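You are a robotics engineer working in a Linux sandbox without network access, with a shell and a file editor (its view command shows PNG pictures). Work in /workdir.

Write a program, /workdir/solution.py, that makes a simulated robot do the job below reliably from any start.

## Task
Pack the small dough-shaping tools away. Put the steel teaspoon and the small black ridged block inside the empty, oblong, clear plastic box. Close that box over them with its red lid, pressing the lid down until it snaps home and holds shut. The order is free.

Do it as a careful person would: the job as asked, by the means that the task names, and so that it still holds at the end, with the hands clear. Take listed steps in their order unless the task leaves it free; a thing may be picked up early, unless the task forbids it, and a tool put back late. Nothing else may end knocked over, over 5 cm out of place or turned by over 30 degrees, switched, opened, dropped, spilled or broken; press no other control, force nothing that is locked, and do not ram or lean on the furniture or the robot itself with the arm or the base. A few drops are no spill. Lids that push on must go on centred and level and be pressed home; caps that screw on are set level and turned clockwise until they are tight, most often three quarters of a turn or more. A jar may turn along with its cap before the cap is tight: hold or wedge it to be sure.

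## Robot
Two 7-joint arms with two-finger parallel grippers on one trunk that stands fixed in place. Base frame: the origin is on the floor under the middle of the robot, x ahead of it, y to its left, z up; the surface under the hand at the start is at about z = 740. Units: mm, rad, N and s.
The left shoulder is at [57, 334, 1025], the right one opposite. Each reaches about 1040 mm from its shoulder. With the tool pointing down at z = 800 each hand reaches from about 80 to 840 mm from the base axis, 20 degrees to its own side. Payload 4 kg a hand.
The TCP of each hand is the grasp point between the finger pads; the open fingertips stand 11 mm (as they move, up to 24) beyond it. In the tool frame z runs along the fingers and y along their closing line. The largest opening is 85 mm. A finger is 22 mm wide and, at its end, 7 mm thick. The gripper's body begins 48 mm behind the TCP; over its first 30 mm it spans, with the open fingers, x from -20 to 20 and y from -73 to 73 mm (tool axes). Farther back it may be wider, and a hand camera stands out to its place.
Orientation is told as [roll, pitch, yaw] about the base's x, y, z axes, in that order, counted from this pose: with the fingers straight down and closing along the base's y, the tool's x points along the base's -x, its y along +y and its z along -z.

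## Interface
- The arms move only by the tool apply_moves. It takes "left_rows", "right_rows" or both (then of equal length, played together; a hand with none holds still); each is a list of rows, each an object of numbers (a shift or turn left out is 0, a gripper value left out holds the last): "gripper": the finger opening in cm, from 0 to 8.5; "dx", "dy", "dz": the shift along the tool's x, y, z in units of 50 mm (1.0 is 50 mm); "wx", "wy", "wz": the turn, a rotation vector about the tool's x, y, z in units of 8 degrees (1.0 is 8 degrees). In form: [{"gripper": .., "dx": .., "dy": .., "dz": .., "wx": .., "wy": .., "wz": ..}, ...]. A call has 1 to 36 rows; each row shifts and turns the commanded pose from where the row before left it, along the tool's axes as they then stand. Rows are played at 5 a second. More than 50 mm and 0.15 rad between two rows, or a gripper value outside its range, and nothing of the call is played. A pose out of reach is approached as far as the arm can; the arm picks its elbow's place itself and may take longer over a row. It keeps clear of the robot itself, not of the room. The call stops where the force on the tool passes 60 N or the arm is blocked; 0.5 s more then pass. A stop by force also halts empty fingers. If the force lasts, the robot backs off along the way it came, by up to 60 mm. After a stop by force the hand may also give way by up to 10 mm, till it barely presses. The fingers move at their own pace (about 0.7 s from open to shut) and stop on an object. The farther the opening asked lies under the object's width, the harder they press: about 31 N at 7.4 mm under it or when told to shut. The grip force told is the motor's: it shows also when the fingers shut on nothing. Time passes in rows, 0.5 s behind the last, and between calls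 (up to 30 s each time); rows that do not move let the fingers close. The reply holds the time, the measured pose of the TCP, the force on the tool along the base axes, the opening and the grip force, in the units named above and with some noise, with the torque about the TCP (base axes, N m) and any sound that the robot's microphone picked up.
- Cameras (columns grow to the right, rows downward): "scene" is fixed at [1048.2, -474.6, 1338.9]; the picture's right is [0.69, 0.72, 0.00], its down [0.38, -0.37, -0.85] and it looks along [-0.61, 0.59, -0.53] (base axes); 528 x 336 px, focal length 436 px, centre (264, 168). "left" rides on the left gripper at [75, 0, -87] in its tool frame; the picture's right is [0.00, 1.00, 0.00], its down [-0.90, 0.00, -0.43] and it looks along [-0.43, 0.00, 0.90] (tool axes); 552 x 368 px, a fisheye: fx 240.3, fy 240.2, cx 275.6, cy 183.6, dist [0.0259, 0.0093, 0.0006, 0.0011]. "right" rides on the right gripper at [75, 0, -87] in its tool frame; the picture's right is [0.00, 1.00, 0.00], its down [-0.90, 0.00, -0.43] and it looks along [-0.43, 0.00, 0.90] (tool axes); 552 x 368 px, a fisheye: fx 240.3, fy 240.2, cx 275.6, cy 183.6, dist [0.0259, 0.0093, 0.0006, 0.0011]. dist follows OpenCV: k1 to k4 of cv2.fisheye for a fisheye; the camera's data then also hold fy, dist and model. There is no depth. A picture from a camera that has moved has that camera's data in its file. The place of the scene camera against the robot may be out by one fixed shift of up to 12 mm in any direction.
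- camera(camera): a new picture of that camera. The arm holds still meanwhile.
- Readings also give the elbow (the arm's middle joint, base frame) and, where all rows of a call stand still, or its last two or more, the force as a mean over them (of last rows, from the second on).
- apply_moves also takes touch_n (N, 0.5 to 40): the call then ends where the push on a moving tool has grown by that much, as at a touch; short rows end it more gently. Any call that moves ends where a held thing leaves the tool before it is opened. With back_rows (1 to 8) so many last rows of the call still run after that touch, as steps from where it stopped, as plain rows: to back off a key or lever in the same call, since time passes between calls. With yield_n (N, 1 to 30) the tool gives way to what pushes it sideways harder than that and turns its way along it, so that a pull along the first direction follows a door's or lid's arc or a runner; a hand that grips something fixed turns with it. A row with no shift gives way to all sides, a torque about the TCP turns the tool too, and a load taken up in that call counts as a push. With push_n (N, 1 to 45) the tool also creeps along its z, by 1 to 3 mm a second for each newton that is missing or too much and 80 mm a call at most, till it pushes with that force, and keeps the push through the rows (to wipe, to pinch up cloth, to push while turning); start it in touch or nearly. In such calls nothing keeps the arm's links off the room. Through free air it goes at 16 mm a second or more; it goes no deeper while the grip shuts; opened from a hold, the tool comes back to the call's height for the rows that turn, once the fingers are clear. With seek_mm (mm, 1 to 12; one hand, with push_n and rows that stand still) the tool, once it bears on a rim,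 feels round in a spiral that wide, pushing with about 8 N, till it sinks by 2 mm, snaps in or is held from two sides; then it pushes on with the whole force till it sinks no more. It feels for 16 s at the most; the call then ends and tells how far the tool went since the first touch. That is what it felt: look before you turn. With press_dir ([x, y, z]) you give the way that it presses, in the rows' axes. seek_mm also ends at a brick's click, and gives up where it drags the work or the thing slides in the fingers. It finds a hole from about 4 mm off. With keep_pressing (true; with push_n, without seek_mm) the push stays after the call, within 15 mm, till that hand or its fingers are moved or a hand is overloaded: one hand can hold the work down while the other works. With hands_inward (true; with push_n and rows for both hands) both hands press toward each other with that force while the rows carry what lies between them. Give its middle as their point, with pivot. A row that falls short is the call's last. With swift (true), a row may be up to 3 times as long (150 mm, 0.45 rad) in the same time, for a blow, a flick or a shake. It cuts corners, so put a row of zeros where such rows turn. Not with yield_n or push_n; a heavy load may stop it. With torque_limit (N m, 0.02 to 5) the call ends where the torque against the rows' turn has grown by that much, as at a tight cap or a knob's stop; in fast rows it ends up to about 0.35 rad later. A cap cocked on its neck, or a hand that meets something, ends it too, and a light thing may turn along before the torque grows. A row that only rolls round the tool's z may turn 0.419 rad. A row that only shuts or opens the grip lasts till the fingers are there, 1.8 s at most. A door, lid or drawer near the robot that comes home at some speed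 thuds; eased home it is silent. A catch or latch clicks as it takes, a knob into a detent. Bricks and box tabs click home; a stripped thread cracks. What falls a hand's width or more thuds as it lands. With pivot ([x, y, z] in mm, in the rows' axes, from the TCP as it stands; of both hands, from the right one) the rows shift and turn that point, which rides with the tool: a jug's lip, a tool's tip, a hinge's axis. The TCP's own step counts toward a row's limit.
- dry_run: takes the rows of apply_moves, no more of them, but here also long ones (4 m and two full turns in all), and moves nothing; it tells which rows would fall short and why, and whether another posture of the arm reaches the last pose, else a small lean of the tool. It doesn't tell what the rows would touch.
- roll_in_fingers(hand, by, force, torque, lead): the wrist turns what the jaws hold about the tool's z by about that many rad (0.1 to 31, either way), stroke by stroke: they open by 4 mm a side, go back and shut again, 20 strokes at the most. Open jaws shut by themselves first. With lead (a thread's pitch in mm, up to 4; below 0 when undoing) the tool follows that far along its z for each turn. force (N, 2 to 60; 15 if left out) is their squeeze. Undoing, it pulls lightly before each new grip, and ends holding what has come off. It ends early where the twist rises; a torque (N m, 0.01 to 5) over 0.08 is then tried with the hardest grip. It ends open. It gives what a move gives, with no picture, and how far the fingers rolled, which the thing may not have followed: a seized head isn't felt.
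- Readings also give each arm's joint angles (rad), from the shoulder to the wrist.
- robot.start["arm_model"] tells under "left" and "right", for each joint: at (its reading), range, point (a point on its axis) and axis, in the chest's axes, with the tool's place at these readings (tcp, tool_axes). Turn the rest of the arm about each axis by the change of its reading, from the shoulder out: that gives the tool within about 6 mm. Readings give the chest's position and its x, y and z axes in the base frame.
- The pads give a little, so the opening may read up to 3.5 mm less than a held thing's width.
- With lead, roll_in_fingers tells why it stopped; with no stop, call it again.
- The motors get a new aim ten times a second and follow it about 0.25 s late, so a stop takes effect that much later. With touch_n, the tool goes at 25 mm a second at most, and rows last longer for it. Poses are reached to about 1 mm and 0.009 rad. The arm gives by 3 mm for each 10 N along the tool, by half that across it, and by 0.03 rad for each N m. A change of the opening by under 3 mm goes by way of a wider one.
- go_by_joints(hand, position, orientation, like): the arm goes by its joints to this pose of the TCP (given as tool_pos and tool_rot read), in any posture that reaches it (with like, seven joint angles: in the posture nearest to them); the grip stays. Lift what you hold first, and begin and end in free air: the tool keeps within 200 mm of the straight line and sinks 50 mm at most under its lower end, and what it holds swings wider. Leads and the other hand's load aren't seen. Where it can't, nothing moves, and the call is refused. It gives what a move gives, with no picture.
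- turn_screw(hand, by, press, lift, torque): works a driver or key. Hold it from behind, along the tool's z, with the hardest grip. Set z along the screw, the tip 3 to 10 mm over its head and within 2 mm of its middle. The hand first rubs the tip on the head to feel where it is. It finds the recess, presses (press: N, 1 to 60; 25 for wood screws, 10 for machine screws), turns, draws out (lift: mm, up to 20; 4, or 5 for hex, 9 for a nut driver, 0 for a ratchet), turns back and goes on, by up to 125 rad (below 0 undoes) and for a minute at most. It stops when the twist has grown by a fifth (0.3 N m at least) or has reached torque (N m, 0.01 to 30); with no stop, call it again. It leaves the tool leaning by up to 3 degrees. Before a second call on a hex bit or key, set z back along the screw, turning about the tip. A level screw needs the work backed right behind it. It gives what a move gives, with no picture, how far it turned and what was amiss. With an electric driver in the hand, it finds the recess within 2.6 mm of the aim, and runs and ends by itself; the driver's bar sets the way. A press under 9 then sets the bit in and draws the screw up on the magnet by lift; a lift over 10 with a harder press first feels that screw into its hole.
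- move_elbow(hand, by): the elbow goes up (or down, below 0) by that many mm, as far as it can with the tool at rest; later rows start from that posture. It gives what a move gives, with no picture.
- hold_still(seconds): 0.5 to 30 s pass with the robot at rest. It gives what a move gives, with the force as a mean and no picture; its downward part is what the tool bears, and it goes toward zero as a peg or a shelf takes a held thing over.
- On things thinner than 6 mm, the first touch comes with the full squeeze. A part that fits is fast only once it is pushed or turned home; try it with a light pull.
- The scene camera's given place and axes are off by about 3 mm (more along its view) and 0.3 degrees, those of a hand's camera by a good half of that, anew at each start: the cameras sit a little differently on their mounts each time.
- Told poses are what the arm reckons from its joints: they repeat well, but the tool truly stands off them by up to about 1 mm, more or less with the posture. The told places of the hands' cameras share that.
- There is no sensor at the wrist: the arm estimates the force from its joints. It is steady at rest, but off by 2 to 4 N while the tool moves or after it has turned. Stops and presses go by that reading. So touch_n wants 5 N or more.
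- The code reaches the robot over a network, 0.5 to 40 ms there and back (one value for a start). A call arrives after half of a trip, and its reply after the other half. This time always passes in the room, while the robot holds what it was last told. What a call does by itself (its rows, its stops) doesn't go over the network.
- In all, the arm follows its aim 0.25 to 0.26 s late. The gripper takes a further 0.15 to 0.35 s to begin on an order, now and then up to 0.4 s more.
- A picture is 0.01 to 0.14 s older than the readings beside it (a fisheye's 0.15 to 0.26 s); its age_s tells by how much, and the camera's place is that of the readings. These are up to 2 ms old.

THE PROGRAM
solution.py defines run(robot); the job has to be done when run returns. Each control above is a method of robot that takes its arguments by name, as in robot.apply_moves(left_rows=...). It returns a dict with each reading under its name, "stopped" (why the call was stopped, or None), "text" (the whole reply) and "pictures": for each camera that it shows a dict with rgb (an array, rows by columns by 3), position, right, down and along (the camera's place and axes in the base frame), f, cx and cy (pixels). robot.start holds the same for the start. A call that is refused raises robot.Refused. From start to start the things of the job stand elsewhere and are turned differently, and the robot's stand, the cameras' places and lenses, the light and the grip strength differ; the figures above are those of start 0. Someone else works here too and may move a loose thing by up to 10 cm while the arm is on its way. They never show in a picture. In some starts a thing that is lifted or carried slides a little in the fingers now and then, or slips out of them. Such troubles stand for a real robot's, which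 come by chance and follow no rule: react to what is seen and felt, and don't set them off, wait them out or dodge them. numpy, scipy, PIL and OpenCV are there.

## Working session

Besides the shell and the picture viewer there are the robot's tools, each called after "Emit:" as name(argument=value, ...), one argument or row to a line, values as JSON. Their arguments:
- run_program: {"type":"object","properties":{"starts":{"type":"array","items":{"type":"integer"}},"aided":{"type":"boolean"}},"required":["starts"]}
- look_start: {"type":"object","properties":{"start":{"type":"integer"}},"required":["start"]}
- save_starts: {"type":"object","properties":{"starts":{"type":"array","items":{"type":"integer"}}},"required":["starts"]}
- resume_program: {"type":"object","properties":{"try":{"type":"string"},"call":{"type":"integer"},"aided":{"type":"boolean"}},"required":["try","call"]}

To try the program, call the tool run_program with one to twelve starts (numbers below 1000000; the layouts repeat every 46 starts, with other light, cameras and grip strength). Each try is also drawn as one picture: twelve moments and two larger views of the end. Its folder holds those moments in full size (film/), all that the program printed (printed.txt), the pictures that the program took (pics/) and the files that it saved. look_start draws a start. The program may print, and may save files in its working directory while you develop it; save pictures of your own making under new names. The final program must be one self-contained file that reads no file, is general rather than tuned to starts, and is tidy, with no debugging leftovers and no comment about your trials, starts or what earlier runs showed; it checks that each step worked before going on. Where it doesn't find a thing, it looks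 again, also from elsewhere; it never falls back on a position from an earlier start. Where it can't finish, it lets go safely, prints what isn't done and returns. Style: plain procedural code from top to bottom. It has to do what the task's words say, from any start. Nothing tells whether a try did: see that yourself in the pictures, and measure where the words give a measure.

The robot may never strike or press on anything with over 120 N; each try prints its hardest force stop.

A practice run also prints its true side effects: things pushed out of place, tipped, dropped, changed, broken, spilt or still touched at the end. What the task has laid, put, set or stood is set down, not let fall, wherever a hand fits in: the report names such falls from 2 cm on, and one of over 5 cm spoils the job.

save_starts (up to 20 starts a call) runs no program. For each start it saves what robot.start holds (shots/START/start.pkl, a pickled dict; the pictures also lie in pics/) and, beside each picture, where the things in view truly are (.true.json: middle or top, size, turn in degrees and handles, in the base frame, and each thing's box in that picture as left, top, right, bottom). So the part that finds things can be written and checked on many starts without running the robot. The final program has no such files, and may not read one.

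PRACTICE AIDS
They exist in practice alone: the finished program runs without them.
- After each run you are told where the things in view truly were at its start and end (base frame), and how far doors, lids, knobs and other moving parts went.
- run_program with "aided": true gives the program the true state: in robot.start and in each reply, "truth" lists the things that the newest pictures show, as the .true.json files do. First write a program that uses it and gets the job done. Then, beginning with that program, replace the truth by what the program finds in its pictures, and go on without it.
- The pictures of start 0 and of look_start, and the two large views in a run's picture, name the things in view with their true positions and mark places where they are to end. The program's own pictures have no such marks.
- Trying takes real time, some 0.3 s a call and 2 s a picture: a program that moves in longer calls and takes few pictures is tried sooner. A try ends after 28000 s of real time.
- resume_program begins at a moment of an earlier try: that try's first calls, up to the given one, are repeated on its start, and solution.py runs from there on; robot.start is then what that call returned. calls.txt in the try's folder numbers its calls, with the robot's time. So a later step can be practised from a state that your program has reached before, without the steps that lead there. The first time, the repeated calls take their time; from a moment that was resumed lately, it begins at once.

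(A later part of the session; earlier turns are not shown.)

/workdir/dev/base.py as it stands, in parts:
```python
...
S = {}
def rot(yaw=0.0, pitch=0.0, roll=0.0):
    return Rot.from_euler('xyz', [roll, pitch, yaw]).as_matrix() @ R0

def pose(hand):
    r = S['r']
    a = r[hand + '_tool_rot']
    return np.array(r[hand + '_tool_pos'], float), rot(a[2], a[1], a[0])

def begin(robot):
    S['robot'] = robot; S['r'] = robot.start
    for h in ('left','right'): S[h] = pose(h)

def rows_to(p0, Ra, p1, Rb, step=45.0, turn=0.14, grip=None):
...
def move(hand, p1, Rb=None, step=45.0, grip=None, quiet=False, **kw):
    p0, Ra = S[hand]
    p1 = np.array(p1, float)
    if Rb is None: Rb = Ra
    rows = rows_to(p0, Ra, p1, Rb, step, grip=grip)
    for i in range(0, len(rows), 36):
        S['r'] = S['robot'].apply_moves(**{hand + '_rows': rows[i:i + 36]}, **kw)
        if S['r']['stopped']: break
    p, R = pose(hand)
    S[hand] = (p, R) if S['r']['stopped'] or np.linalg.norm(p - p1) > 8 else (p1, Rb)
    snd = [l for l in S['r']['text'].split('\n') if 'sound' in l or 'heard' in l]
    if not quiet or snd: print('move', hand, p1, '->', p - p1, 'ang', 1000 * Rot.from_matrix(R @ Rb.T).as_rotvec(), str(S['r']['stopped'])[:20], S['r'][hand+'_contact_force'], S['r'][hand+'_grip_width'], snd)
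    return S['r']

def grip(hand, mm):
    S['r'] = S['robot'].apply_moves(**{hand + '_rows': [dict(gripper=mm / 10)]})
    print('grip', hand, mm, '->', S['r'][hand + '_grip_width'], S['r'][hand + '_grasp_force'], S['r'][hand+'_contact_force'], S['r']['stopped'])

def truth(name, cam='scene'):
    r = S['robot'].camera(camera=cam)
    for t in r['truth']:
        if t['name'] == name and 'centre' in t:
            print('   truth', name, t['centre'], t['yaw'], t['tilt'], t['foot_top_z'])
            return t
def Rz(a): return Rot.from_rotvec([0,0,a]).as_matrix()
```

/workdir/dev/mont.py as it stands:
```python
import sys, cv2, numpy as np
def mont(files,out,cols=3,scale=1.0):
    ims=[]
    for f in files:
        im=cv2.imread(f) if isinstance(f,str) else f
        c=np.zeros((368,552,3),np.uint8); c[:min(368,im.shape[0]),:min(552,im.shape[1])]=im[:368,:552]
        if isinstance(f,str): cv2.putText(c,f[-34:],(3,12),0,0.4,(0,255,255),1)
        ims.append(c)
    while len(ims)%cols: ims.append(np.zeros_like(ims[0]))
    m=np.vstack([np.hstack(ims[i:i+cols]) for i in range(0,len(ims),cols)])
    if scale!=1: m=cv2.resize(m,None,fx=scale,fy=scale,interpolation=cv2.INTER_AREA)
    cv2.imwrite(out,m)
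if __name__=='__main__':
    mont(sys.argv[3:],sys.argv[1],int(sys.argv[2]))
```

View /workdir/dev/m1.png

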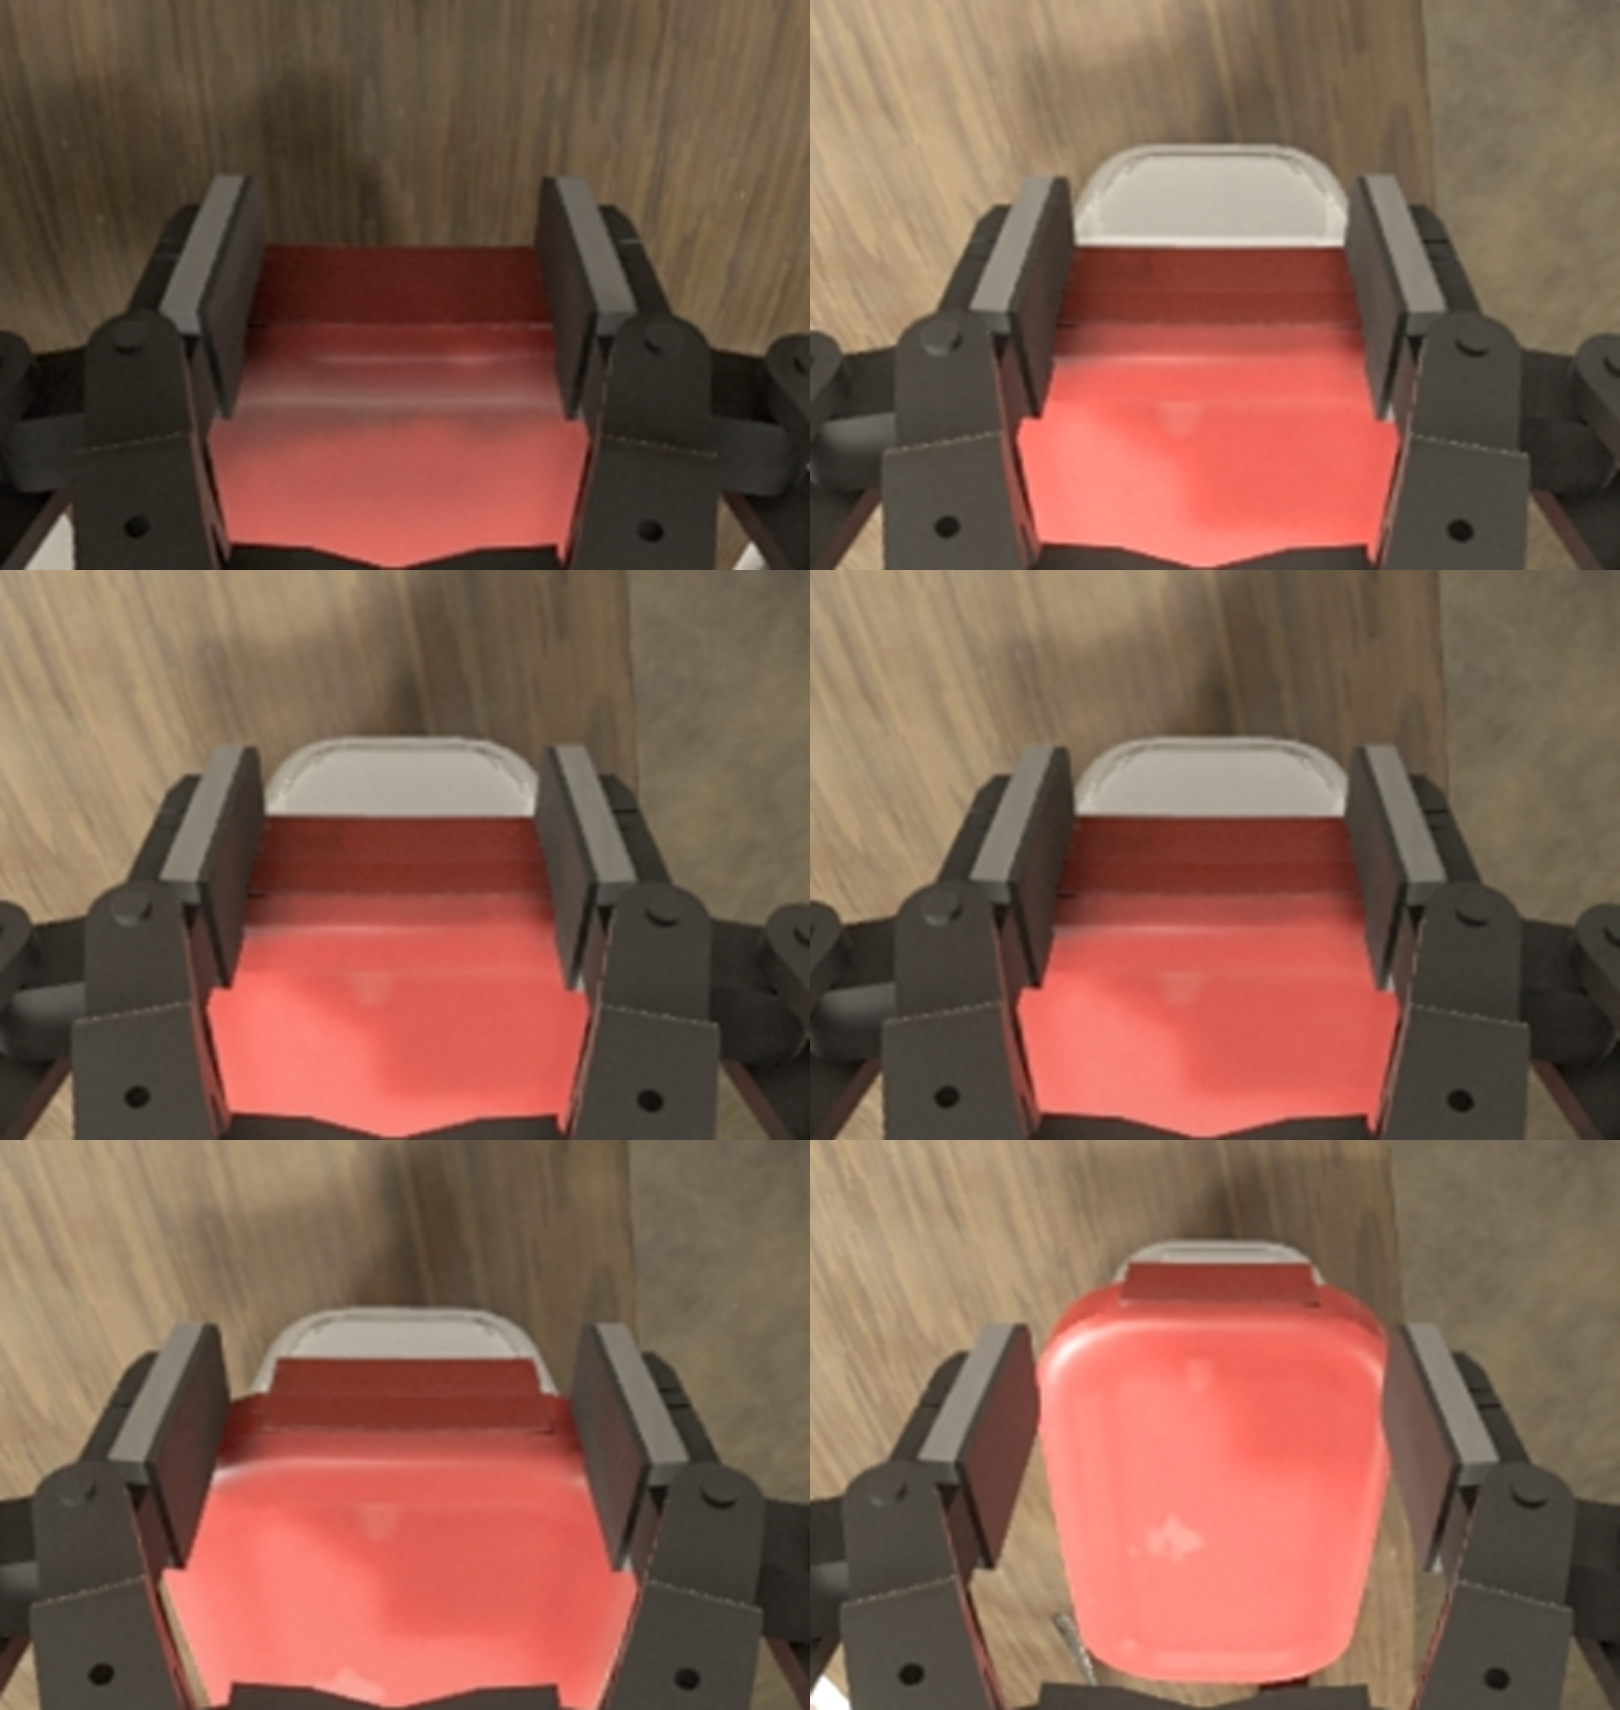

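```bash
cd /workdir; sed -i "s/S\[hand\] = (p, R) if S\['r'\]\['stopped'\] or np.linalg.norm(p - p1) > 8 else (p1, Rb)/S[hand] = (p, R) if S['r']['stopped'] else (p1, Rb)/" dev/base.py
cat dev/base.py > solution.py; cat >> solution.py <<'E'

def run(robot):
    begin(robot)
    T = Rot.from_rotvec([0.055,0,0]).as_matrix()
    R = T @ rot(-np.pi/2)
    L = np.array([730,-220,0.])
    move('right', L+[0, 110, 850], R, grip=20,quiet=True)
    for g,y in ((20,90),(54,75),(62,60),(72,48),(62,40)):
        move('right', L+[0, y+22, 790], R, grip=g,quiet=True)
        move('right', L+[0, y+22, 767], R, step=8,quiet=True)
        move('right', L+[0, y, 767], R, step=2,quiet=True)
        t=truth('lid','right'); print('open',g,'tcp-lid',pose('right')[0]-t['centre'])
    grip('right', 0)
    L=L+[0,-50,0]
    move('right', L+[0, 90, 787], R, step=5,quiet=True)
    move('right', L+[0, 90, 850], rot(-np.pi/2), step=15,quiet=True)
    t=truth('lid','right')
    p,Rn=pose('right')
    off = Rn.T@(np.array(t['centre'])-p); print(off)
    B=np.array([623,20,0.]); a=np.radians(-101-180)
    move('right', [650,-150,850], rot(-np.pi), step=25,quiet=True)
    Rb=rot(a)
    move('right', B-Rb@off*[1,1,0]+[0,0,850], Rb, step=25,quiet=True)
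    for dx,dy in ((0,0),(1,0),(2,0),(3,0),(4,0),(-1,0),(-2,0),(-3,0),(0,1),(0,2),(0,3),(0,-1),(0,-2),(0,-3)):
        c=B-Rb@(off-[dx,dy,0])*[1,1,0]
        move('right', c+[0,0,832], Rb, step=5,quiet=True)
        move('right', c+[0,0,800], Rb, step=2,touch_n=5,quiet=True)
        r=robot.camera(camera='right')
        tt={t['name']:t for t in r['truth'] if 'centre' in t}
        print(dx,dy,'z',pose('right')[0][2],[(k,tt[k]['centre'],tt[k]['yaw'],tt[k]['tilt']) for k in ('lid','food box') if k in tt])
        move('right', c+[0,0,832], Rb, step=5,quiet=True)
E
```

```text
(no output)
```

Emit:
run_program(
  starts=[1],
  aided=true,
)

```text
start 1: the program ran to its end; ended at 107 s after 83 calls; force stops 0; side effects: food box/cap is still touched; picture: runs/009_start1/film.png
truly, at the start (base frame, mm): teaspoon middle [728.0, 209.0, 747.0], turned 90.0 degrees; food box top [623.0, 20.0, 744.0], turned -101.0 degrees; small ridged block middle [630.0, 249.0, 746.0], turned -102.0 degrees; food box middle [623.0, 20.0, 770.0], turned -101.0 degrees; lid middle [730.0, -220.0, 753.0], turned -90.0 degrees
truly, at the end (base frame, mm): teaspoon middle [728.0, 209.0, 747.0], turned 90.0 degrees; food box top [625.0, 23.0, 744.0], turned -101.0 degrees; small ridged block middle [630.0, 249.0, 746.0], turned -102.0 degrees; food box middle [625.0, 23.0, 770.0], turned -101.0 degrees; lid middle [627.0, 20.0, 830.0], turned 79.0 degrees
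   truth lid [730.0, -226.0, 753.0] -90.0 3 [740.0, 767.0]
open 20 tcp-lid [ 0.5 96.  14. ]
   truth lid [731.0, -233.0, 753.0] -90.0 3 [740.0, 767.0]
open 54 tcp-lid [-0.9 88.  14.2]
   truth lid [731.0, -243.0, 753.0] -90.0 3 [740.0, 767.0]
open 62 tcp-lid [-0.7 83.1 13.3]
   truth lid [731.0, -251.0, 753.0] -90.0 3 [740.0, 767.0]
open 72 tcp-lid [-0.6 78.8 13.5]
   truth lid [730.0, -264.0, 753.0] -90.0 3 [740.0, 767.0]
open 62 tcp-lid [-0.2 84.  12.6]
grip right 0 -> 50.0 32.1 [1.3, 0.1, -1.7] None
   truth lid [730.0, -270.0, 841.0] -90.0 0 [833.0, 850.0]
[-89.6   0.1   8. ]
0 0 z 825.5 [('lid', [624.0, 21.0, 818.0], 79.0, 0), ('food box', [623.0, 20.0, 770.0], -101.0, 0)]
1 0 z 816.5 [('lid', [624.0, 20.0, 809.0], 79.0, 0), ('food box', [623.0, 20.0, 770.0], -101.0, 0)]
2 0 z 816.6 [('lid', [624.0, 19.0, 809.0], 78.0, 0), ('food box', [623.0, 20.0, 770.0], -101.0, 0)]
3 0 z 806.1 [('lid', [622.0, 17.0, 805.0], 79.0, 4), ('food box', [623.0, 20.0, 770.0], -101.0, 0)]
4 0 z 806.5 [('lid', [623.0, 17.0, 805.0], 79.0, 4), ('food box', [624.0, 21.0, 770.0], -101.0, 0)]
-1 0 z 825.7 [('lid', [623.0, 21.0, 823.0], 79.0, 3), ('food box', [623.0, 22.0, 770.0], -101.0, 0)]
-2 0 z 826.2 [('lid', [625.0, 22.0, 825.0], 79.0, 4), ('food box', [623.0, 22.0, 770.0], -100.0, 0)]
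-3 0 z 826.3 [('lid', [625.0, 23.0, 825.0], 79.0, 4), ('food box', [623.0, 22.0, 770.0], -100.0, 0)]
0 1 z 813.6 [('lid', [623.0, 20.0, 811.0], 79.0, 4), ('food box', [623.0, 22.0, 770.0], -100.0, 0)]
0 2 z 816.0 [('lid', [620.0, 21.0, 814.0], 79.0, 4), ('food box', [624.0, 23.0, 770.0], -100.0, 0)]
0 3 z 816.1 [('lid', [620.0, 22.0, 814.0], 79.0, 4), ('food box', [624.0, 23.0, 770.0], -99.0, 0)]
0 -1 z 806.5 [('lid', [625.0, 21.0, 805.0], 79.0, 4), ('food box', [625.0, 23.0, 770.0], -101.0, 0)]
0 -2 z 806.8 [('lid', [625.0, 20.0, 805.0], 79.0, 4), ('food box', [625.0, 23.0, 770.0], -101.0, 0)]
0 -3 z 814.0 [('lid', [626.0, 19.0, 812.0], 79.0, 4), ('food box', [625.0, 23.0, 770.0], -101.0, 0)]
```

```bash
cd /workdir; cat >> dev/base.py <<'E'

def path(hand, poses, step=45., turn=0.14, **kw):
    p0, Ra = S[hand]; rows=[]
    for p1,Rb in poses:
        rows += rows_to(p0,Ra,p1,Rb,step,turn); p0,Ra=p1,Rb
    for i in range(0, len(rows), 36):
        S['r'] = S['robot'].apply_moves(**{hand + '_rows': rows[i:i + 36]}, **kw)
        if S['r']['stopped']: print('STOP',S['r']['stopped']); break
    S[hand] = pose(hand) if S['r']['stopped'] else (p0, Ra)
    return S['r']
def things(cam):
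    r=S['robot'].camera(camera=cam)
    return {t['name']:t for t in r['truth'] if 'centre' in t}
E
cat dev/base.py > solution.py; cat >> solution.py <<'E'

def run(robot):
    begin(robot)
    T = Rot.from_rotvec([0.055,0,0]).as_matrix()
    R = T @ rot(-np.pi/2)
    L = np.array([730,-220,0.])
    move('right', L+[0, 110, 850], R, grip=40,quiet=True)
    move('right', L+[0, 110, 790], R, quiet=True)
    move('right', L+[0, 110, 768], R, step=8,quiet=True)
    move('right', L+[0, 92, 768], R, step=2,quiet=True)
    t=truth('lid','right'); print('tcp-lid',pose('right')[0]-t['centre'])
    move('right', L+[0, 94, 768], R, step=2,quiet=True)
    grip('right',60)
    move('right', L+[0, 88.5, 768], R, step=2,quiet=True)
    grip('right', 0)
    t=truth('lid','right'); print('tcp-lid',pose('right')[0]-t['centre'])
    move('right', L+[0, 88.5, 787], R, step=5,quiet=True)
    move('right', L+[0, 90, 860], rot(-np.pi/2), step=15,quiet=True)
    t=truth('lid','right')
    p,Rn=pose('right')
    off = Rn.T@(np.array(t['centre'])-p); print(off)
    P = off+[82,0,8.5]
    B=np.array([623,20,0.]); a0=np.radians(-101-180)
    move('right', [650,-150,860], rot(-np.pi), step=25,quiet=True)
    move('right', B-rot(a0)@off*[1,1,0]+[0,0,860], rot(a0), step=25,quiet=True)
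    for du,dv,da in ((0,0,0),(-3,0,0),(4,0,0),(0,3,0),(0,-3,0),(0,5,0),(0,-5,0),(0,0,2),(0,0,-2),(0,0,4),(0,0,-4),(0,3,-2),(0,3,2)):
        a=a0+np.radians(da)
        def at(u,z,th):
            Rb=rot(a,-np.radians(th))
            return B+Rz(a)@[-81+u+du,dv,801+z]-Rb@P, Rb
        path('right',[at(-22,25,22)],step=15)
        path('right',[at(-22,-4,22)],step=8)
        path('right',[at(2,-4,22)]+[at(2+4*k/10,-4-2.5*k/10,22*(1-k/10)) for k in range(1,11)],step=3)
        tt=things('right')
        b,l=tt['food box'],tt['lid']
        print(du,dv,da,'f',S['r']['right_contact_force'],'box',np.array(b['centre'])-B,b['yaw'],b['tilt'],'lid',np.array(l['centre'])-B,l['yaw'],l['tilt'])
        path('right',[at(5.5,-5,6),at(5,25,10)],step=4,turn=0.03)
        tt=things('right'); b=tt['food box']
        p,Rn=pose('right'); print('      off',Rn.T@(np.array(tt['lid']['centre'])-p), b['centre'],b['yaw'])
        B=np.array(b['centre'])*[1,1,0]; a0=np.radians(b['yaw']-180)
E
```

```text
(no output)
```

Emit:
run_program(
  starts=[1],
  aided=true,
)

```text
start 1: the program ran to its end; ended at 143 s after 93 calls; force stops 0; side effects: food box was pushed out of place; food box/cap is still touched; picture: runs/010_start1/film.png
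truly, at the start (base frame, mm): teaspoon middle [728.0, 209.0, 747.0], turned 90.0 degrees; food box top [623.0, 20.0, 744.0], turned -101.0 degrees; small ridged block middle [630.0, 249.0, 746.0], turned -102.0 degrees; food box middle [623.0, 20.0, 770.0], turned -101.0 degrees; lid middle [730.0, -220.0, 753.0], turned -90.0 degrees
truly, at the end (base frame, mm): teaspoon middle [728.0, 209.0, 747.0], turned 90.0 degrees; food box top [650.0, 125.0, 744.0], turned -101.0 degrees; small ridged block middle [630.0, 249.0, 746.0], turned -102.0 degrees; food box middle [650.0, 125.0, 770.0], turned -101.0 degrees; lid middle [648.0, 120.0, 854.0], turned 80.0 degrees
   truth lid [730.0, -224.0, 753.0] -90.0 3 [740.0, 767.0]
tcp-lid [-0.2 95.6 15. ]
grip right 60 -> 60.5 0.0 [1.0, -0.9, -1.1] None
grip right 0 -> 50.0 32.4 [1.7, -0.9, -1.5] None
   truth lid [730.0, -224.0, 753.0] -90.0 3 [740.0, 767.0]
tcp-lid [ 0.2 92.7 14.9]
   truth lid [730.0, -224.0, 850.0] -90.0 0 [841.0, 859.0]
[-93.9   0.1   9.3]
0 0 0 f [0.9, 0.2, -1.7] box [  3.   7. 770.] -101.0 0 lid [  3.   7. 804.] 79.0 0
      off [-93.8  -0.8   8.9] [625.0, 27.0, 770.0] -102.0
-3 0 0 f [0.8, 0.3, -1.8] box [  2.   4. 770.] -102.0 0 lid [  2.   4. 805.] 78.0 0
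      off [-93.7  -0.7   8.8] [627.0, 31.0, 770.0] -102.0
4 0 0 f [0.1, 0.5, -1.9] box [  3.  11. 770.] -102.0 0 lid [  3.  11. 805.] 78.0 0
      off [-94.3  -0.8   9.2] [630.0, 42.0, 770.0] -102.0
0 3 0 f [1.8, -0.5, -2.7] box [  0.   7. 770.] -102.0 0 lid [  0.   8. 805.] 78.0 0
      off [-93.6  -0.6   8.8] [630.0, 49.0, 770.0] -102.0
0 -3 0 f [1.3, 0.1, -1.3] box [  5.   6. 770.] -102.0 0 lid [  5.   6. 806.] 78.0 0
      off [-93.4  -0.3   7.8] [635.0, 56.0, 770.0] -102.0
0 5 0 f [1.0, -1.5, 3.4] box [  1.   9. 771.] -101.0 0 lid [ -2.   8. 810.] 78.0 1
      off [-94.2  -0.6   7.8] [636.0, 65.0, 770.0] -101.0
0 -5 0 f [1.3, -1.6, 2.7] box [  2.   9. 770.] -102.0 0 lid [  7.   6. 810.] 79.0 1
      off [-93.6  -0.1   8.8] [639.0, 74.0, 770.0] -102.0
0 0 2 f [0.5, -0.2, -0.7] box [  2.   7. 770.] -100.0 0 lid [  2.   7. 806.] 80.0 0
      off [-94.2  -0.9   8.3] [641.0, 82.0, 770.0] -100.0
0 0 -2 f [0.4, -0.1, -0.3] box [  2.   8. 770.] -102.0 0 lid [  2.   7. 806.] 78.0 1
      off [-93.8  -0.2   8.4] [643.0, 90.0, 770.0] -102.0
0 0 4 f [-0.1, -1.4, 1.9] box [  1.   9. 771.] -101.0 0 lid [  2.   8. 810.] 82.0 1
      off [-94.1  -0.7   8. ] [644.0, 99.0, 770.0] -101.0
0 0 -4 f [1.3, -0.2, 1.8] box [  3.   8. 770.] -102.0 0 lid [  3.   7. 809.] 75.0 0
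      off [-94.6  -0.6   8.6] [647.0, 108.0, 770.0] -101.0
0 3 -2 f [0.0, -0.5, 2.3] box [  2.   8. 770.] -102.0 0 lid [  0.   8. 809.] 77.0 1
      off [-94.2  -0.6   8.1] [650.0, 116.0, 770.0] -102.0
0 3 2 f [-0.7, -1.6, 1.6] box [  0.   8. 770.] -102.0 0 lid [ -1.   9. 810.] 80.0 0
      off [-93.9  -0.3   7.9] [650.0, 125.0, 770.0] -101.0
```

```bash
cd /workdir; head -12 $(ls -d runs/* | tail -1)/printed.txt
```

```text
   truth lid [730.0, -224.0, 753.0] -90.0 3 [740.0, 767.0]
tcp-lid [-0.2 95.6 15. ]
grip right 60 -> 60.5 0.0 [1.0, -0.9, -1.1] None
grip right 0 -> 50.0 32.4 [1.7, -0.9, -1.5] None
   truth lid [730.0, -224.0, 753.0] -90.0 3 [740.0, 767.0]
tcp-lid [ 0.2 92.7 14.9]
   truth lid [730.0, -224.0, 850.0] -90.0 0 [841.0, 859.0]
[-93.9   0.1   9.3]
0 0 0 f [0.9, 0.2, -1.7] box [  3.   7. 770.] -101.0 0 lid [  3.   7. 804.] 79.0 0
      off [-93.8  -0.8   8.9] [625.0, 27.0, 770.0] -102.0
-3 0 0 f [0.8, 0.3, -1.8] box [  2.   4. 770.] -102.0 0 lid [  2.   4. 805.] 78.0 0
      off [-93.7  -0.7   8.8] [627.0, 31.0, 770.0] -102.0
```

```bash
cd /workdir
cat dev/base.py > solution.py; cat >> solution.py <<'E'

def tipmove(hand, tip, R, off=24.5, **kw):
    return move(hand, np.array(tip,float)-R[:,2]*off, R, **kw)
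def lean(az, t, spin):
    return Rz(az) @ Rot.from_rotvec([0,-t,0]).as_matrix() @ rot(spin)
def run(robot):
    begin(robot)
    # lean limits over the bare table, camera up
    move('left',[600,300,950],rot(1.5),quiet=True,grip=0)
    for spin in (np.pi, np.pi/2):
      for t in (40,50,60):
        R=lean(0,np.radians(t),spin)
        tipmove('left',[850,300,850],R,quiet=True)
        tipmove('left',[850,300,800],R,quiet=True)
        tipmove('left',[850,300,730],R,step=4,touch_n=5,quiet=True)
        p,Rm=pose('left'); print('spin',spin,'lean',t,'tip',p+Rm[:,2]*24.5,S['r']['left_moment'],S['r']['left_contact_force'],S['r']['left_joint angles'])
        tipmove('left',[850,300,850],R,quiet=True)
    # block
    az=np.arctan2(64-334,1005-57)
    R=lean(az,np.radians(48),np.pi/2)
    tipmove('left',[995,67,830],R); robot.camera(camera='left')
    tipmove('left',[997,66,780],R)
    tipmove('left',[997,66,745],R,step=3,touch_n=5)
    p,_=pose('left'); print(p+R[:,2]*24.5)
    move('left',p-[0,0,4],R,step=2)
    for k in range(1,4):
        move('left',p+[-50*k,25*k,-4],R,step=8)
        truth('small ridged block')
    move('left',p+[-150,75,100],R)
    truth('small ridged block')
    # spoon, bowl
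    R=lean(0,np.radians(30),np.pi/2)
    tipmove('left',[750,441,850],R); robot.camera(camera='left')
    tipmove('left',[750,441,780],R)
    tipmove('left',[750,441,735],R,step=3,touch_n=5)
    p,_=pose('left'); print(p+R[:,2]*24.5)
    move('left',p-[0,0,3],R,step=2)
    move('left',p+[-40,-60,-3],R,step=8)
    truth('teaspoon')
    move('left',p+[-40,-60,100],R)
    truth('teaspoon')
    # lid
    R=rot(-1.57)
    move('right',[730,-220,850],R,grip=50)
    move('right',[730,-220,800],R)
    move('right',[730,-220,760],R,step=3,touch_n=5)
    p,_=pose('right')
    move('right',p-[0,0,3],R,step=2)
    move('right',p+[-60,-60,-3],R,step=8)
    truth('lid')
    move('right',p+[-60,-60,-3],rot(-2.1),step=8)
    truth('lid')
    move('right',p+[-60,-60,100])
E
```

```text
(no output)
```

Emit:
run_program(
  starts=[13],
  aided=true,
)

```text
start 13: the program ran to its end; ended at 89 s after 56 calls; force stops 0; side effects: none; picture: runs/011_start13/film.png
truly, at the start (base frame, mm): teaspoon middle [703.0, 439.0, 747.0], turned 2.0 degrees; food box top [751.0, -13.0, 744.0], turned 58.0 degrees; small ridged block middle [1005.0, 64.0, 746.0], turned -8.0 degrees; food box middle [751.0, -13.0, 770.0], turned 58.0 degrees; lid middle [730.0, -220.0, 753.0], turned -90.0 degrees
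truly, at the end (base frame, mm): teaspoon middle [660.0, 378.0, 747.0], turned 2.0 degrees; food box top [751.0, -13.0, 744.0], turned 58.0 degrees; small ridged block middle [860.0, 138.0, 746.0], turned -7.0 degrees; food box middle [751.0, -13.0, 770.0], turned 58.0 degrees; lid middle [673.0, -272.0, 753.0], turned -100.0 degrees; salt bag middle [1019.0, 342.0, 756.0], turned -80.0 degrees; sugar bag middle [1016.0, 492.0, 766.0], turned -70.0 degrees; salt bag middle [1037.0, 245.0, 756.0], turned -62.0 degrees
.  761.4] -> [ 0.9  0.3 11.2] ang [-2.8 -2.6 -1.3] stopped in row 12 (l [1.2, -0.6, 0.6] 0.0 []
[997.9  66.3 756.2]
move left [980.4  71.3 768.6] -> [ 0.1 -0.3  3.9] ang [-4.5 -8.3 -2.3] None [0.5, -1.7, 3.5] 0.0 []
move left [930.4  96.3 768.6] -> [ 0.5 -0.5  3.9] ang [ -5.3 -11.2  -1.3] None [1.6, -0.4, 4.8] 0.0 []
   truth small ridged block [959.0, 87.0, 746.0] -7.0 0 [740.0, 753.0]
move left [880.4 121.3 768.6] -> [ 0.7 -0.2  3.8] ang [ -5.8 -13.1  -3.3] None [1.6, -0.2, 3.8] 0.0 []
   truth small ridged block [911.0, 113.0, 746.0] -8.0 0 [740.0, 753.0]
move left [830.4 146.3 768.6] -> [ 0.5 -0.5  3.8] ang [ -5.3 -11.2  -3.3] None [2.3, -0.6, 3.3] 0.0 []
   truth small ridged block [861.0, 138.0, 746.0] -7.0 0 [740.0, 753.0]
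move left [830.4 146.3 872.6] -> [-1.3 -0.1 -1.1] ang [ 0.5  1.7 -0.3] None [0.8, 0.5, 0.0] 0.0 []
   truth small ridged block [860.0, 138.0, 746.0] -7.0 0 [740.0, 753.0]
move left [737.8 441.  871.2] -> [-0.8 -0.6 -1.9] ang [-0.   1.6  2.2] None [0.8, 0.5, -0.6] 0.0 []
move left [737.8 441.  801.2] -> [-1.2  0.7 -1.6] ang [-0.   1.6  2.2] None [1.8, 1.3, 0.0] 0.0 []
move left [737.8 441.  756.2] -> [-1.  -0.2 14.7] ang [-0.   1.6  2.2] stopped in row 12 (l [0.1, -1.1, 0.7] 0.0 []
[749.  440.8 749.7]
move left [736.8 440.8 767.9] -> [-0.3  0.5  2.3] ang [ 0.  -1.4  2.2] None [-1.8, -0.4, 4.1] 0.0 []
move left [696.8 380.8 767.9] -> [0.7 2.9 2.3] ang [ 2.  -3.4  3.2] None [-0.2, 0.8, 4.3] 0.0 []
   truth teaspoon [663.0, 381.0, 747.0] 2.0 1 [740.0, 755.0]
move left [696.8 380.8 870.9] -> [-0.9  0.2  0.1] ang [-0.   1.6  1.2] None [-1.7, -1.4, -0.1] 0.0 []
   truth teaspoon [660.0, 378.0, 747.0] 2.0 0 [740.0, 754.0]
move right [ 730. -220.  850.] -> [ 0.5  0.2 -0.1] ang [2. 2. 1.] None [-3.5, 3.0, -2.1] 50.4 []
move right [ 730. -220.  800.] -> [-0.1 -0.2  0.1] ang [0. 0. 3.] None [-2.3, 1.4, -0.7] 50.4 []
move right [ 730. -220.  760.] -> [ 0.5  0.  19.5] ang [0. 0. 3.] stopped in row 10 (r [0.1, -0.7, 1.4] 50.4 []
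move right [ 730.5 -220.   776.5] -> [ 0.2 -0.1  2.9] ang [ 2. -3. -4.] None [0.9, -0.9, 3.6] 50.4 []
move right [ 670.5 -280.   776.5] -> [0.3 0.7 2.9] ang [ 3. -5. -6.] None [1.2, 0.7, 3.7] 50.4 []
   truth lid [671.0, -279.0, 753.0] -90.0 3 [740.0, 767.0]
move right [ 670.5 -280.   776.5] -> [-0.2 -1.   2.5] ang [2.  3.5 0. ] None [-1.6, 0.1, 4.6] 50.4 []
   truth lid [675.0, -272.0, 754.0] -99.0 4 [739.0, 768.0]
move right [ 670.5 -280.   879.5] -> [-0.6 -0.8 -1. ] ang [-2.9  2.9  1. ] None [-1.0, 1.0, -0.1] 50.4 []
```

```bash
cd /workdir; head -22 $(ls -d runs/* | tail -1)/printed.txt
```

```text
spin 3.141592653589793 lean 40 tip [850.6 300.8 746.6] [0.1, -0.07, -0.01] [-0.5, -0.3, 0.7] [0.098, 1.047, 0.091, 1.358, -0.574, 0.045, 0.483]
spin 3.141592653589793 lean 50 tip [850.1 299.4 748.2] [0.06, -0.19, -0.15] [-1.1, 0.2, 0.5] [-0.07, 1.082, -0.213, 1.511, -0.412, -0.354, 0.517]
spin 3.141592653589793 lean 60 tip [848.9 300.4 749.4] [-0.04, -0.19, -0.01] [-1.6, 0.4, 0.6] [-0.117, 1.154, -0.281, 1.613, -0.202, -0.681, 0.384]
spin 1.5707963267948966 lean 40 tip [850.7 299.3 742.5] [-0.13, 0.09, -0.26] [-0.4, 0.4, 0.5] [0.063, 1.056, 0.024, 1.351, 0.447, 0.042, 1.068]
spin 1.5707963267948966 lean 50 tip [849.9 300.1 743.9] [-0.18, 0.08, 0.04] [-1.6, 0.4, 1.0] [0.225, 1.086, 0.298, 1.522, 0.337, -0.34, 1.002]
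spin 1.5707963267948966 lean 60 tip [848.5 300.2 749.9] [0.1, 0.12, 0.08] [0.6, -0.3, -0.1] [0.342, 1.168, 0.456, 1.635, 0.133, -0.654, 1.033]
move left [977.5  72.  846.4] -> [-0.1 -0.4  1.4] ang [-0.9 -3.1 -1.3] None [0.8, 0.1, -0.6] 0.0 []
move left [979.5  71.  796.4] -> [-0.4  0.2  1.1] ang [-0.9 -3.1 -1.3] None [0.2, 0.3, 0.0] 0.0 []
move left [979.5  71.  761.4] -> [ 0.9  0.3 11.2] ang [-2.8 -2.6 -1.3] stopped in row 12 (l [1.2, -0.6, 0.6] 0.0 []
[997.9  66.3 756.2]
move left [980.4  71.3 768.6] -> [ 0.1 -0.3  3.9] ang [-4.5 -8.3 -2.3] None [0.5, -1.7, 3.5] 0.0 []
move left [930.4  96.3 768.6] -> [ 0.5 -0.5  3.9] ang [ -5.3 -11.2  -1.3] None [1.6, -0.4, 4.8] 0.0 []
   truth small ridged block [959.0, 87.0, 746.0] -7.0 0 [740.0, 753.0]
move left [880.4 121.3 768.6] -> [ 0.7 -0.2  3.8] ang [ -5.8 -13.1  -3.3] None [1.6, -0.2, 3.8] 0.0 []
   truth small ridged block [911.0, 113.0, 746.0] -8.0 0 [740.0, 753.0]
move left [830.4 146.3 768.6] -> [ 0.5 -0.5  3.8] ang [ -5.3 -11.2  -3.3] None [2.3, -0.6, 3.3] 0.0 []
   truth small ridged block [861.0, 138.0, 746.0] -7.0 0 [740.0, 753.0]
move left [830.4 146.3 872.6] -> [-1.3 -0.1 -1.1] ang [ 0.5  1.7 -0.3] None [0.8, 0.5, 0.0] 0.0 []
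   truth small ridged block [860.0, 138.0, 746.0] -7.0 0 [740.0, 753.0]
move left [737.8 441.  871.2] -> [-0.8 -0.6 -1.9] ang [-0.   1.6  2.2] None [0.8, 0.5, -0.6] 0.0 []
move left [737.8 441.  801.2] -> [-1.2  0.7 -1.6] ang [-0.   1.6  2.2] None [1.8, 1.3, 0.0] 0.0 []
move left [737.8 441.  756.2] -> [-1.  -0.2 14.7] ang [-0.   1.6  2.2] stopped in row 12 (l [0.1, -1.1, 0.7] 0.0 []
```

```bash
cd /workdir
mkdir -p parts; cat > parts/a_head.py <<'E'
"""Pack the teaspoon and the ridged block into the clear box and snap its red lid shut.

Lengths are mm and angles rad, in the base frame. A pose is (position, rotation matrix).
"""
import itertools

import cv2
import numpy as np
from scipy import ndimage, optimize
from scipy.spatial.transform import Rotation

HANDS = ("left", "right")
TABLE = 740.0
UP = np.array([0.0, 0.0, 1.0])
TOOL_DOWN = np.diag([-1.0, 1.0, -1.0])
CAMERA_AT = np.array([75.0, 0.0, -87.0])
WRIST_TO_TCP = 309.5
REACH = 722.0  # shoulder to wrist, with the elbow still a little bent
OPEN = 85.0
TRAVEL_Z = 875.0

state = {}


E
cat > parts/b_geom.py <<'E'
# ---------------------------------------------------------------- geometry

def turn(vector):
    return Rotation.from_rotvec(vector).as_matrix()


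def heading(angle):
    return np.array([np.cos(angle), np.sin(angle), 0.0])


def wrap(angle):
    return (angle + np.pi) % (2 * np.pi) - np.pi


def tool_axes(azimuth, lean=0.0, towards=0.0):
    """Fingers down with the camera on the side `azimuth`, then swung by `lean` to point `towards`."""
    return turn(np.cross(heading(towards), UP) * lean) @ turn(UP * (azimuth + np.pi)) @ TOOL_DOWN


def swing_and_azimuth(axes):
    """The inverse of tool_axes: the swing as a rotation vector, and the camera's azimuth."""
    normal = np.cross(-UP, axes[:, 2])
    size = np.linalg.norm(normal)
    swing = normal * np.arctan2(size, -axes[2, 2]) / max(size, 1e-9)
    camera_side = turn(-swing) @ axes[:, 0]
    return swing, np.arctan2(camera_side[1], camera_side[0])


def tip_length(opening):
    """How far the fingertips stand beyond the TCP; they swing on their links."""
    return np.sqrt(57.5 ** 2 - (opening / 2 - 5.5) ** 2) - 33.0


def gripper_blocks(opening):
    """The gripper as blocks (low corner, high corner) in the tool frame."""
    half, tip = opening / 2, tip_length(opening)
    side = [((-11, half, tip - 20), (11, half + 8, tip)),
            ((-12, half, tip - 42), (12, half + 15, tip - 20)),
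            ((-20, half, tip - 60), (20, half + 31, tip - 42)),
            ((-20, half, -78), (20, max(half + 31, 64), tip - 60))]
    mirrored = [((a[0], -b[1], a[2]), (b[0], -a[1], b[2])) for a, b in side]
    return side + mirrored + [((-20, -40, -78), (20, 40, -54)), ((-40, -45, -200), (40, 45, -70))]


def block_points(low, high, spacing):
    counts = [int(np.ceil((b - a) / spacing)) + 1 for a, b in zip(low, high)]
    return np.array(list(itertools.product(*map(np.linspace, low, high, counts))))


def shoulder(hand):
    return state["shoulder"][hand]


def bearing(hand, point):
    offset = point - shoulder(hand)
    return np.arctan2(offset[1], offset[0])


def wrist(pose):
    return pose[0] - WRIST_TO_TCP * pose[1][:, 2]


def wrist_roll(hand, pose):
    """The roll of the hand against its arm: 0 with the camera facing away from the shoulder."""
    return wrap(swing_and_azimuth(pose[1])[1] - bearing(hand, wrist(pose)))


def reachable(hand, pose, spare=0.0):
    return (np.linalg.norm(wrist(pose) - shoulder(hand)) < REACH - spare
            and abs(wrist_roll(hand, pose)) < 2.45)


def raised(pose, height):
    return pose[0] + UP * height, pose[1]


E
cat > parts/c_motion.py <<'E'
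# ---------------------------------------------------------------- motion

def reading(hand, name):
    return np.array(state["reply"][f"{hand}_{name}"], float)


def measured(hand):
    axes = Rotation.from_euler("xyz", reading(hand, "tool_rot")).as_matrix() @ TOOL_DOWN
    return reading(hand, "tool_pos"), axes


def rows_between(start, end, step, angle):
    spin = Rotation.from_matrix(start[1].T @ end[1]).as_rotvec()
    count = int(max(1, np.ceil(np.linalg.norm(end[0] - start[0]) / step),
                    np.ceil(np.linalg.norm(spin) / angle)))
    rows = []
    for i in range(count):
        shift = (start[1] @ turn(spin * i / count)).T @ (end[0] - start[0])
        values = np.r_[shift / 50, spin / np.radians(8)] / count
        rows.append(dict(zip(("dx", "dy", "dz", "wx", "wy", "wz"), values.tolist())))
    return rows


def follow(hand, poses, step=40.0, angle=0.14, **options):
    """Move straight from pose to pose. Returns why the hand stopped short, or None."""
    stops = [state["aim"][hand]] + list(poses)
    rows = [row for a, b in zip(stops, stops[1:]) for row in rows_between(a, b, step, angle)]
    state["aim"][hand] = stops[-1]
    for first in range(0, len(rows), 36):
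        state["reply"] = state["robot"].apply_moves(**{f"{hand}_rows": rows[first:first + 36]}, **options)
        if state["reply"]["stopped"]:
            state["aim"][hand] = measured(hand)
            return state["reply"]["stopped"]
    return None


def set_opening(hand, opening):
    state["reply"] = state["robot"].apply_moves(**{f"{hand}_rows": [{"gripper": opening / 10}]})
    if state["reply"]["stopped"]:
        state["aim"][hand] = measured(hand)
    return float(reading(hand, "grip_width"))


def within_reach(hand, pose):
    """The pose, drawn level towards the shoulder as far as the arm needs."""
    offset = wrist(pose) - shoulder(hand)
    level = np.hypot(*offset[:2])
    excess = max(0.0, level - np.sqrt((REACH + 4) ** 2 - offset[2] ** 2))
    return pose[0] - excess * offset * [1, 1, 0] / level, pose[1]


def travel(hand, goal, height=TRAVEL_Z, step=40.0):
    """Go over the things to a pose, rolling the wrist the way round that its joint allows."""
    start = state["aim"][hand]
    joints = reading(hand, "joint angles")
    roll = (joints[6] + joints[4] * np.cos(joints[5])) * (1 if hand == "right" else -1)
    swing_a, azimuth_a = swing_and_azimuth(start[1])
    expected = bearing(hand, wrist(start)) + roll
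    azimuth_a = expected + wrap(azimuth_a - expected)
    swing_b = swing_and_azimuth(goal[1])[0]
    azimuth_b = bearing(hand, wrist(goal)) + wrist_roll(hand, goal)
    a, b = (p + UP * max(0.0, height - p[2]) for p in (start[0], goal[0]))
    count = 1 + int(max(np.linalg.norm(b - a) / step,
                        np.hypot(azimuth_b - azimuth_a, np.linalg.norm(swing_b - swing_a)) / 0.13))
    way = [within_reach(hand, (a + (b - a) * s,
                               turn(swing_a + (swing_b - swing_a) * s)
                               @ tool_axes(azimuth_a + (azimuth_b - azimuth_a) * s)))
           for s in np.linspace(0, 1, count + 1)]
    stopped = follow(hand, way + [goal], step=step + 5)
    if not stopped and np.linalg.norm(measured(hand)[0] - goal[0]) > 8:
        state["aim"][hand] = measured(hand)
        return "fell short"
    return stopped


def view_pose(hand, target, distance, azimuth=None, sight=(-0.2, 0.0, 1.0)):
    """The most upright pose from which the camera sees the target along `sight` (tool axes)."""
    towards = bearing(hand, target)
    sight = np.array(sight) / np.linalg.norm(sight)
    for lean in np.radians(np.arange(0, 61, 3)):
        axes = tool_axes(towards if azimuth is None else azimuth, lean, towards)
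        pose = target - axes @ (sight * distance + CAMERA_AT), axes
        if reachable(hand, pose):
            return pose
    return None


def begin(robot):
    state.update(robot=robot, reply=robot.start)
    chest = np.array(robot.start["chest position"])
    state["shoulder"] = {hand: chest + robot.start["arm_model"][hand]["point"][1] for hand in HANDS}
    state["aim"] = {hand: measured(hand) for hand in HANDS}


E
cat parts/a_head.py parts/b_geom.py parts/c_motion.py > solution.py; cat >> solution.py <<'E'
import json
def run(robot):
    begin(robot)
    T={}; log=[]
    def pic(hand,tag):
        r=robot.camera(camera=hand)
        for t in r['truth']:
            if 'centre' in t and t['name'] in ('lid','food box','teaspoon','small ridged block'): T[t['name']]=t
        p=r['pictures'][hand]
        log.append(dict(tag=tag,hand=hand,truth=dict(T),tool=[measured(hand)[0].tolist(),measured(hand)[1].tolist()],pos=np.array(p['position']).tolist()))
    for t in robot.start['truth']:
        if 'centre' in t and t['name'] in ('lid','food box','teaspoon','small ridged block'): T[t['name']]=t
    park={'left':(np.array([480,380,1000.]),tool_axes(0)),'right':(np.array([480,-330,1000.]),tool_axes(0))}
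    for hand,y in (('right',-170),('left',300)):
        for x,lean in ((600,0),(720,10),(820,24)):
            s=travel(hand,(np.array([x,y,1000.]),tool_axes(0,np.radians(lean),0)))
            if s: print('survey',hand,x,s)
            pic(hand,'survey')
        travel(hand,park[hand])
    last='left'
    for name in ('teaspoon','small ridged block','food box','lid'):
        if name not in T: print('no',name); continue
        c=np.array(T[name]['centre']); c[2]=T[name]['foot_top_z'][1]
        hand='left' if c[1]>0 else 'right'
        if hand!=last: travel(last,park[last]); last=hand
        b=bearing(hand,c)
        for az in ((b-np.pi/2,b+np.pi/2) if name in('lid','food box') else (b,b+1.3)):
            pose=view_pose(hand,c,210,az)
            if pose is None: print('no view',name); continue
            s=travel(hand,pose)
            if s: print(name,s)
            pic(hand,name)
    json.dump(log,open('log.json','w'))
E
```

```text
(no output)
```

Emit:
run_program(
  starts=[4,9,13],
  aided=true,
)

```text
start 4: the program ran to its end; ended at 61 s after 31 calls; force stops 0; side effects: none; picture: runs/012_start4/film.png
truly, at the start (base frame, mm): teaspoon middle [767.0, 465.0, 747.0], turned 56.0 degrees; food box top [729.0, 127.0, 744.0], turned -104.0 degrees; small ridged block middle [881.0, 311.0, 746.0], turned -75.0 degrees; food box middle [729.0, 127.0, 770.0], turned -104.0 degrees
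truly, at the end (base frame, mm): teaspoon middle [767.0, 465.0, 747.0], turned 56.0 degrees; food box top [729.0, 127.0, 744.0], turned -104.0 degrees; small ridged block middle [881.0, 311.0, 746.0], turned -75.0 degrees; food box middle [729.0, 127.0, 770.0], turned -104.0 degrees; lid middle [780.0, -270.0, 753.0], turned -90.0 degrees; steel tray middle [1175.0, -295.0, 761.0], turned -91.0 degrees

start 9: the program ran to its end; ended at 61 s after 31 calls; force stops 0; side effects: none; picture: runs/012_start9/film.png
truly, at the start (base frame, mm): teaspoon middle [747.0, 172.0, 747.0], turned 57.0 degrees; food box top [891.0, -56.0, 744.0], turned 41.0 degrees; small ridged block middle [936.0, 228.0, 746.0], turned 147.0 degrees; food box middle [891.0, -56.0, 770.0], turned 41.0 degrees
truly, at the end (base frame, mm): teaspoon middle [747.0, 172.0, 747.0], turned 57.0 degrees; food box top [891.0, -56.0, 744.0], turned 41.0 degrees; small ridged block middle [936.0, 228.0, 746.0], turned 147.0 degrees; food box middle [891.0, -56.0, 770.0], turned 41.0 degrees; lid middle [780.0, -270.0, 753.0], turned -90.0 degrees; steel tray middle [1175.0, -295.0, 761.0], turned -91.0 degrees

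start 13: the program ran to its end; ended at 63 s after 31 calls; force stops 0; side effects: none; picture: runs/012_start13/film.png
truly, at the start (base frame, mm): teaspoon middle [703.0, 439.0, 747.0], turned 2.0 degrees; food box top [751.0, -13.0, 744.0], turned 58.0 degrees; small ridged block middle [1005.0, 64.0, 746.0], turned -8.0 degrees; food box middle [751.0, -13.0, 770.0], turned 58.0 degrees; lid middle [730.0, -220.0, 753.0], turned -90.0 degrees
truly, at the end (base frame, mm): teaspoon middle [703.0, 439.0, 747.0], turned 2.0 degrees; food box top [751.0, -13.0, 744.0], turned 58.0 degrees; small ridged block middle [1005.0, 64.0, 746.0], turned -8.0 degrees; food box middle [751.0, -13.0, 770.0], turned 58.0 degrees; lid middle [730.0, -220.0, 753.0], turned -90.0 degrees; steel tray middle [1125.0, -245.0, 761.0], turned -91.0 degrees; small piece of dough middle [1081.0, 0.0, 749.0]
```

```bash
cd /workdir; ls runs/012_start9; python3 dev/mont.py dev/m1.png 4 $(ls runs/012_start9/pics/*.png | grep -v 000_); python3 -c "
import cv2; im=cv2.imread('dev/m1.png'); cv2.imwrite('dev/m1.png',cv2.resize(im,None,fx=.8,fy=.8,interpolation=cv2.INTER_AREA))"
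```

```text
calls.txt
film
film.png
log.json
pics
printed.txt
solution.py
```

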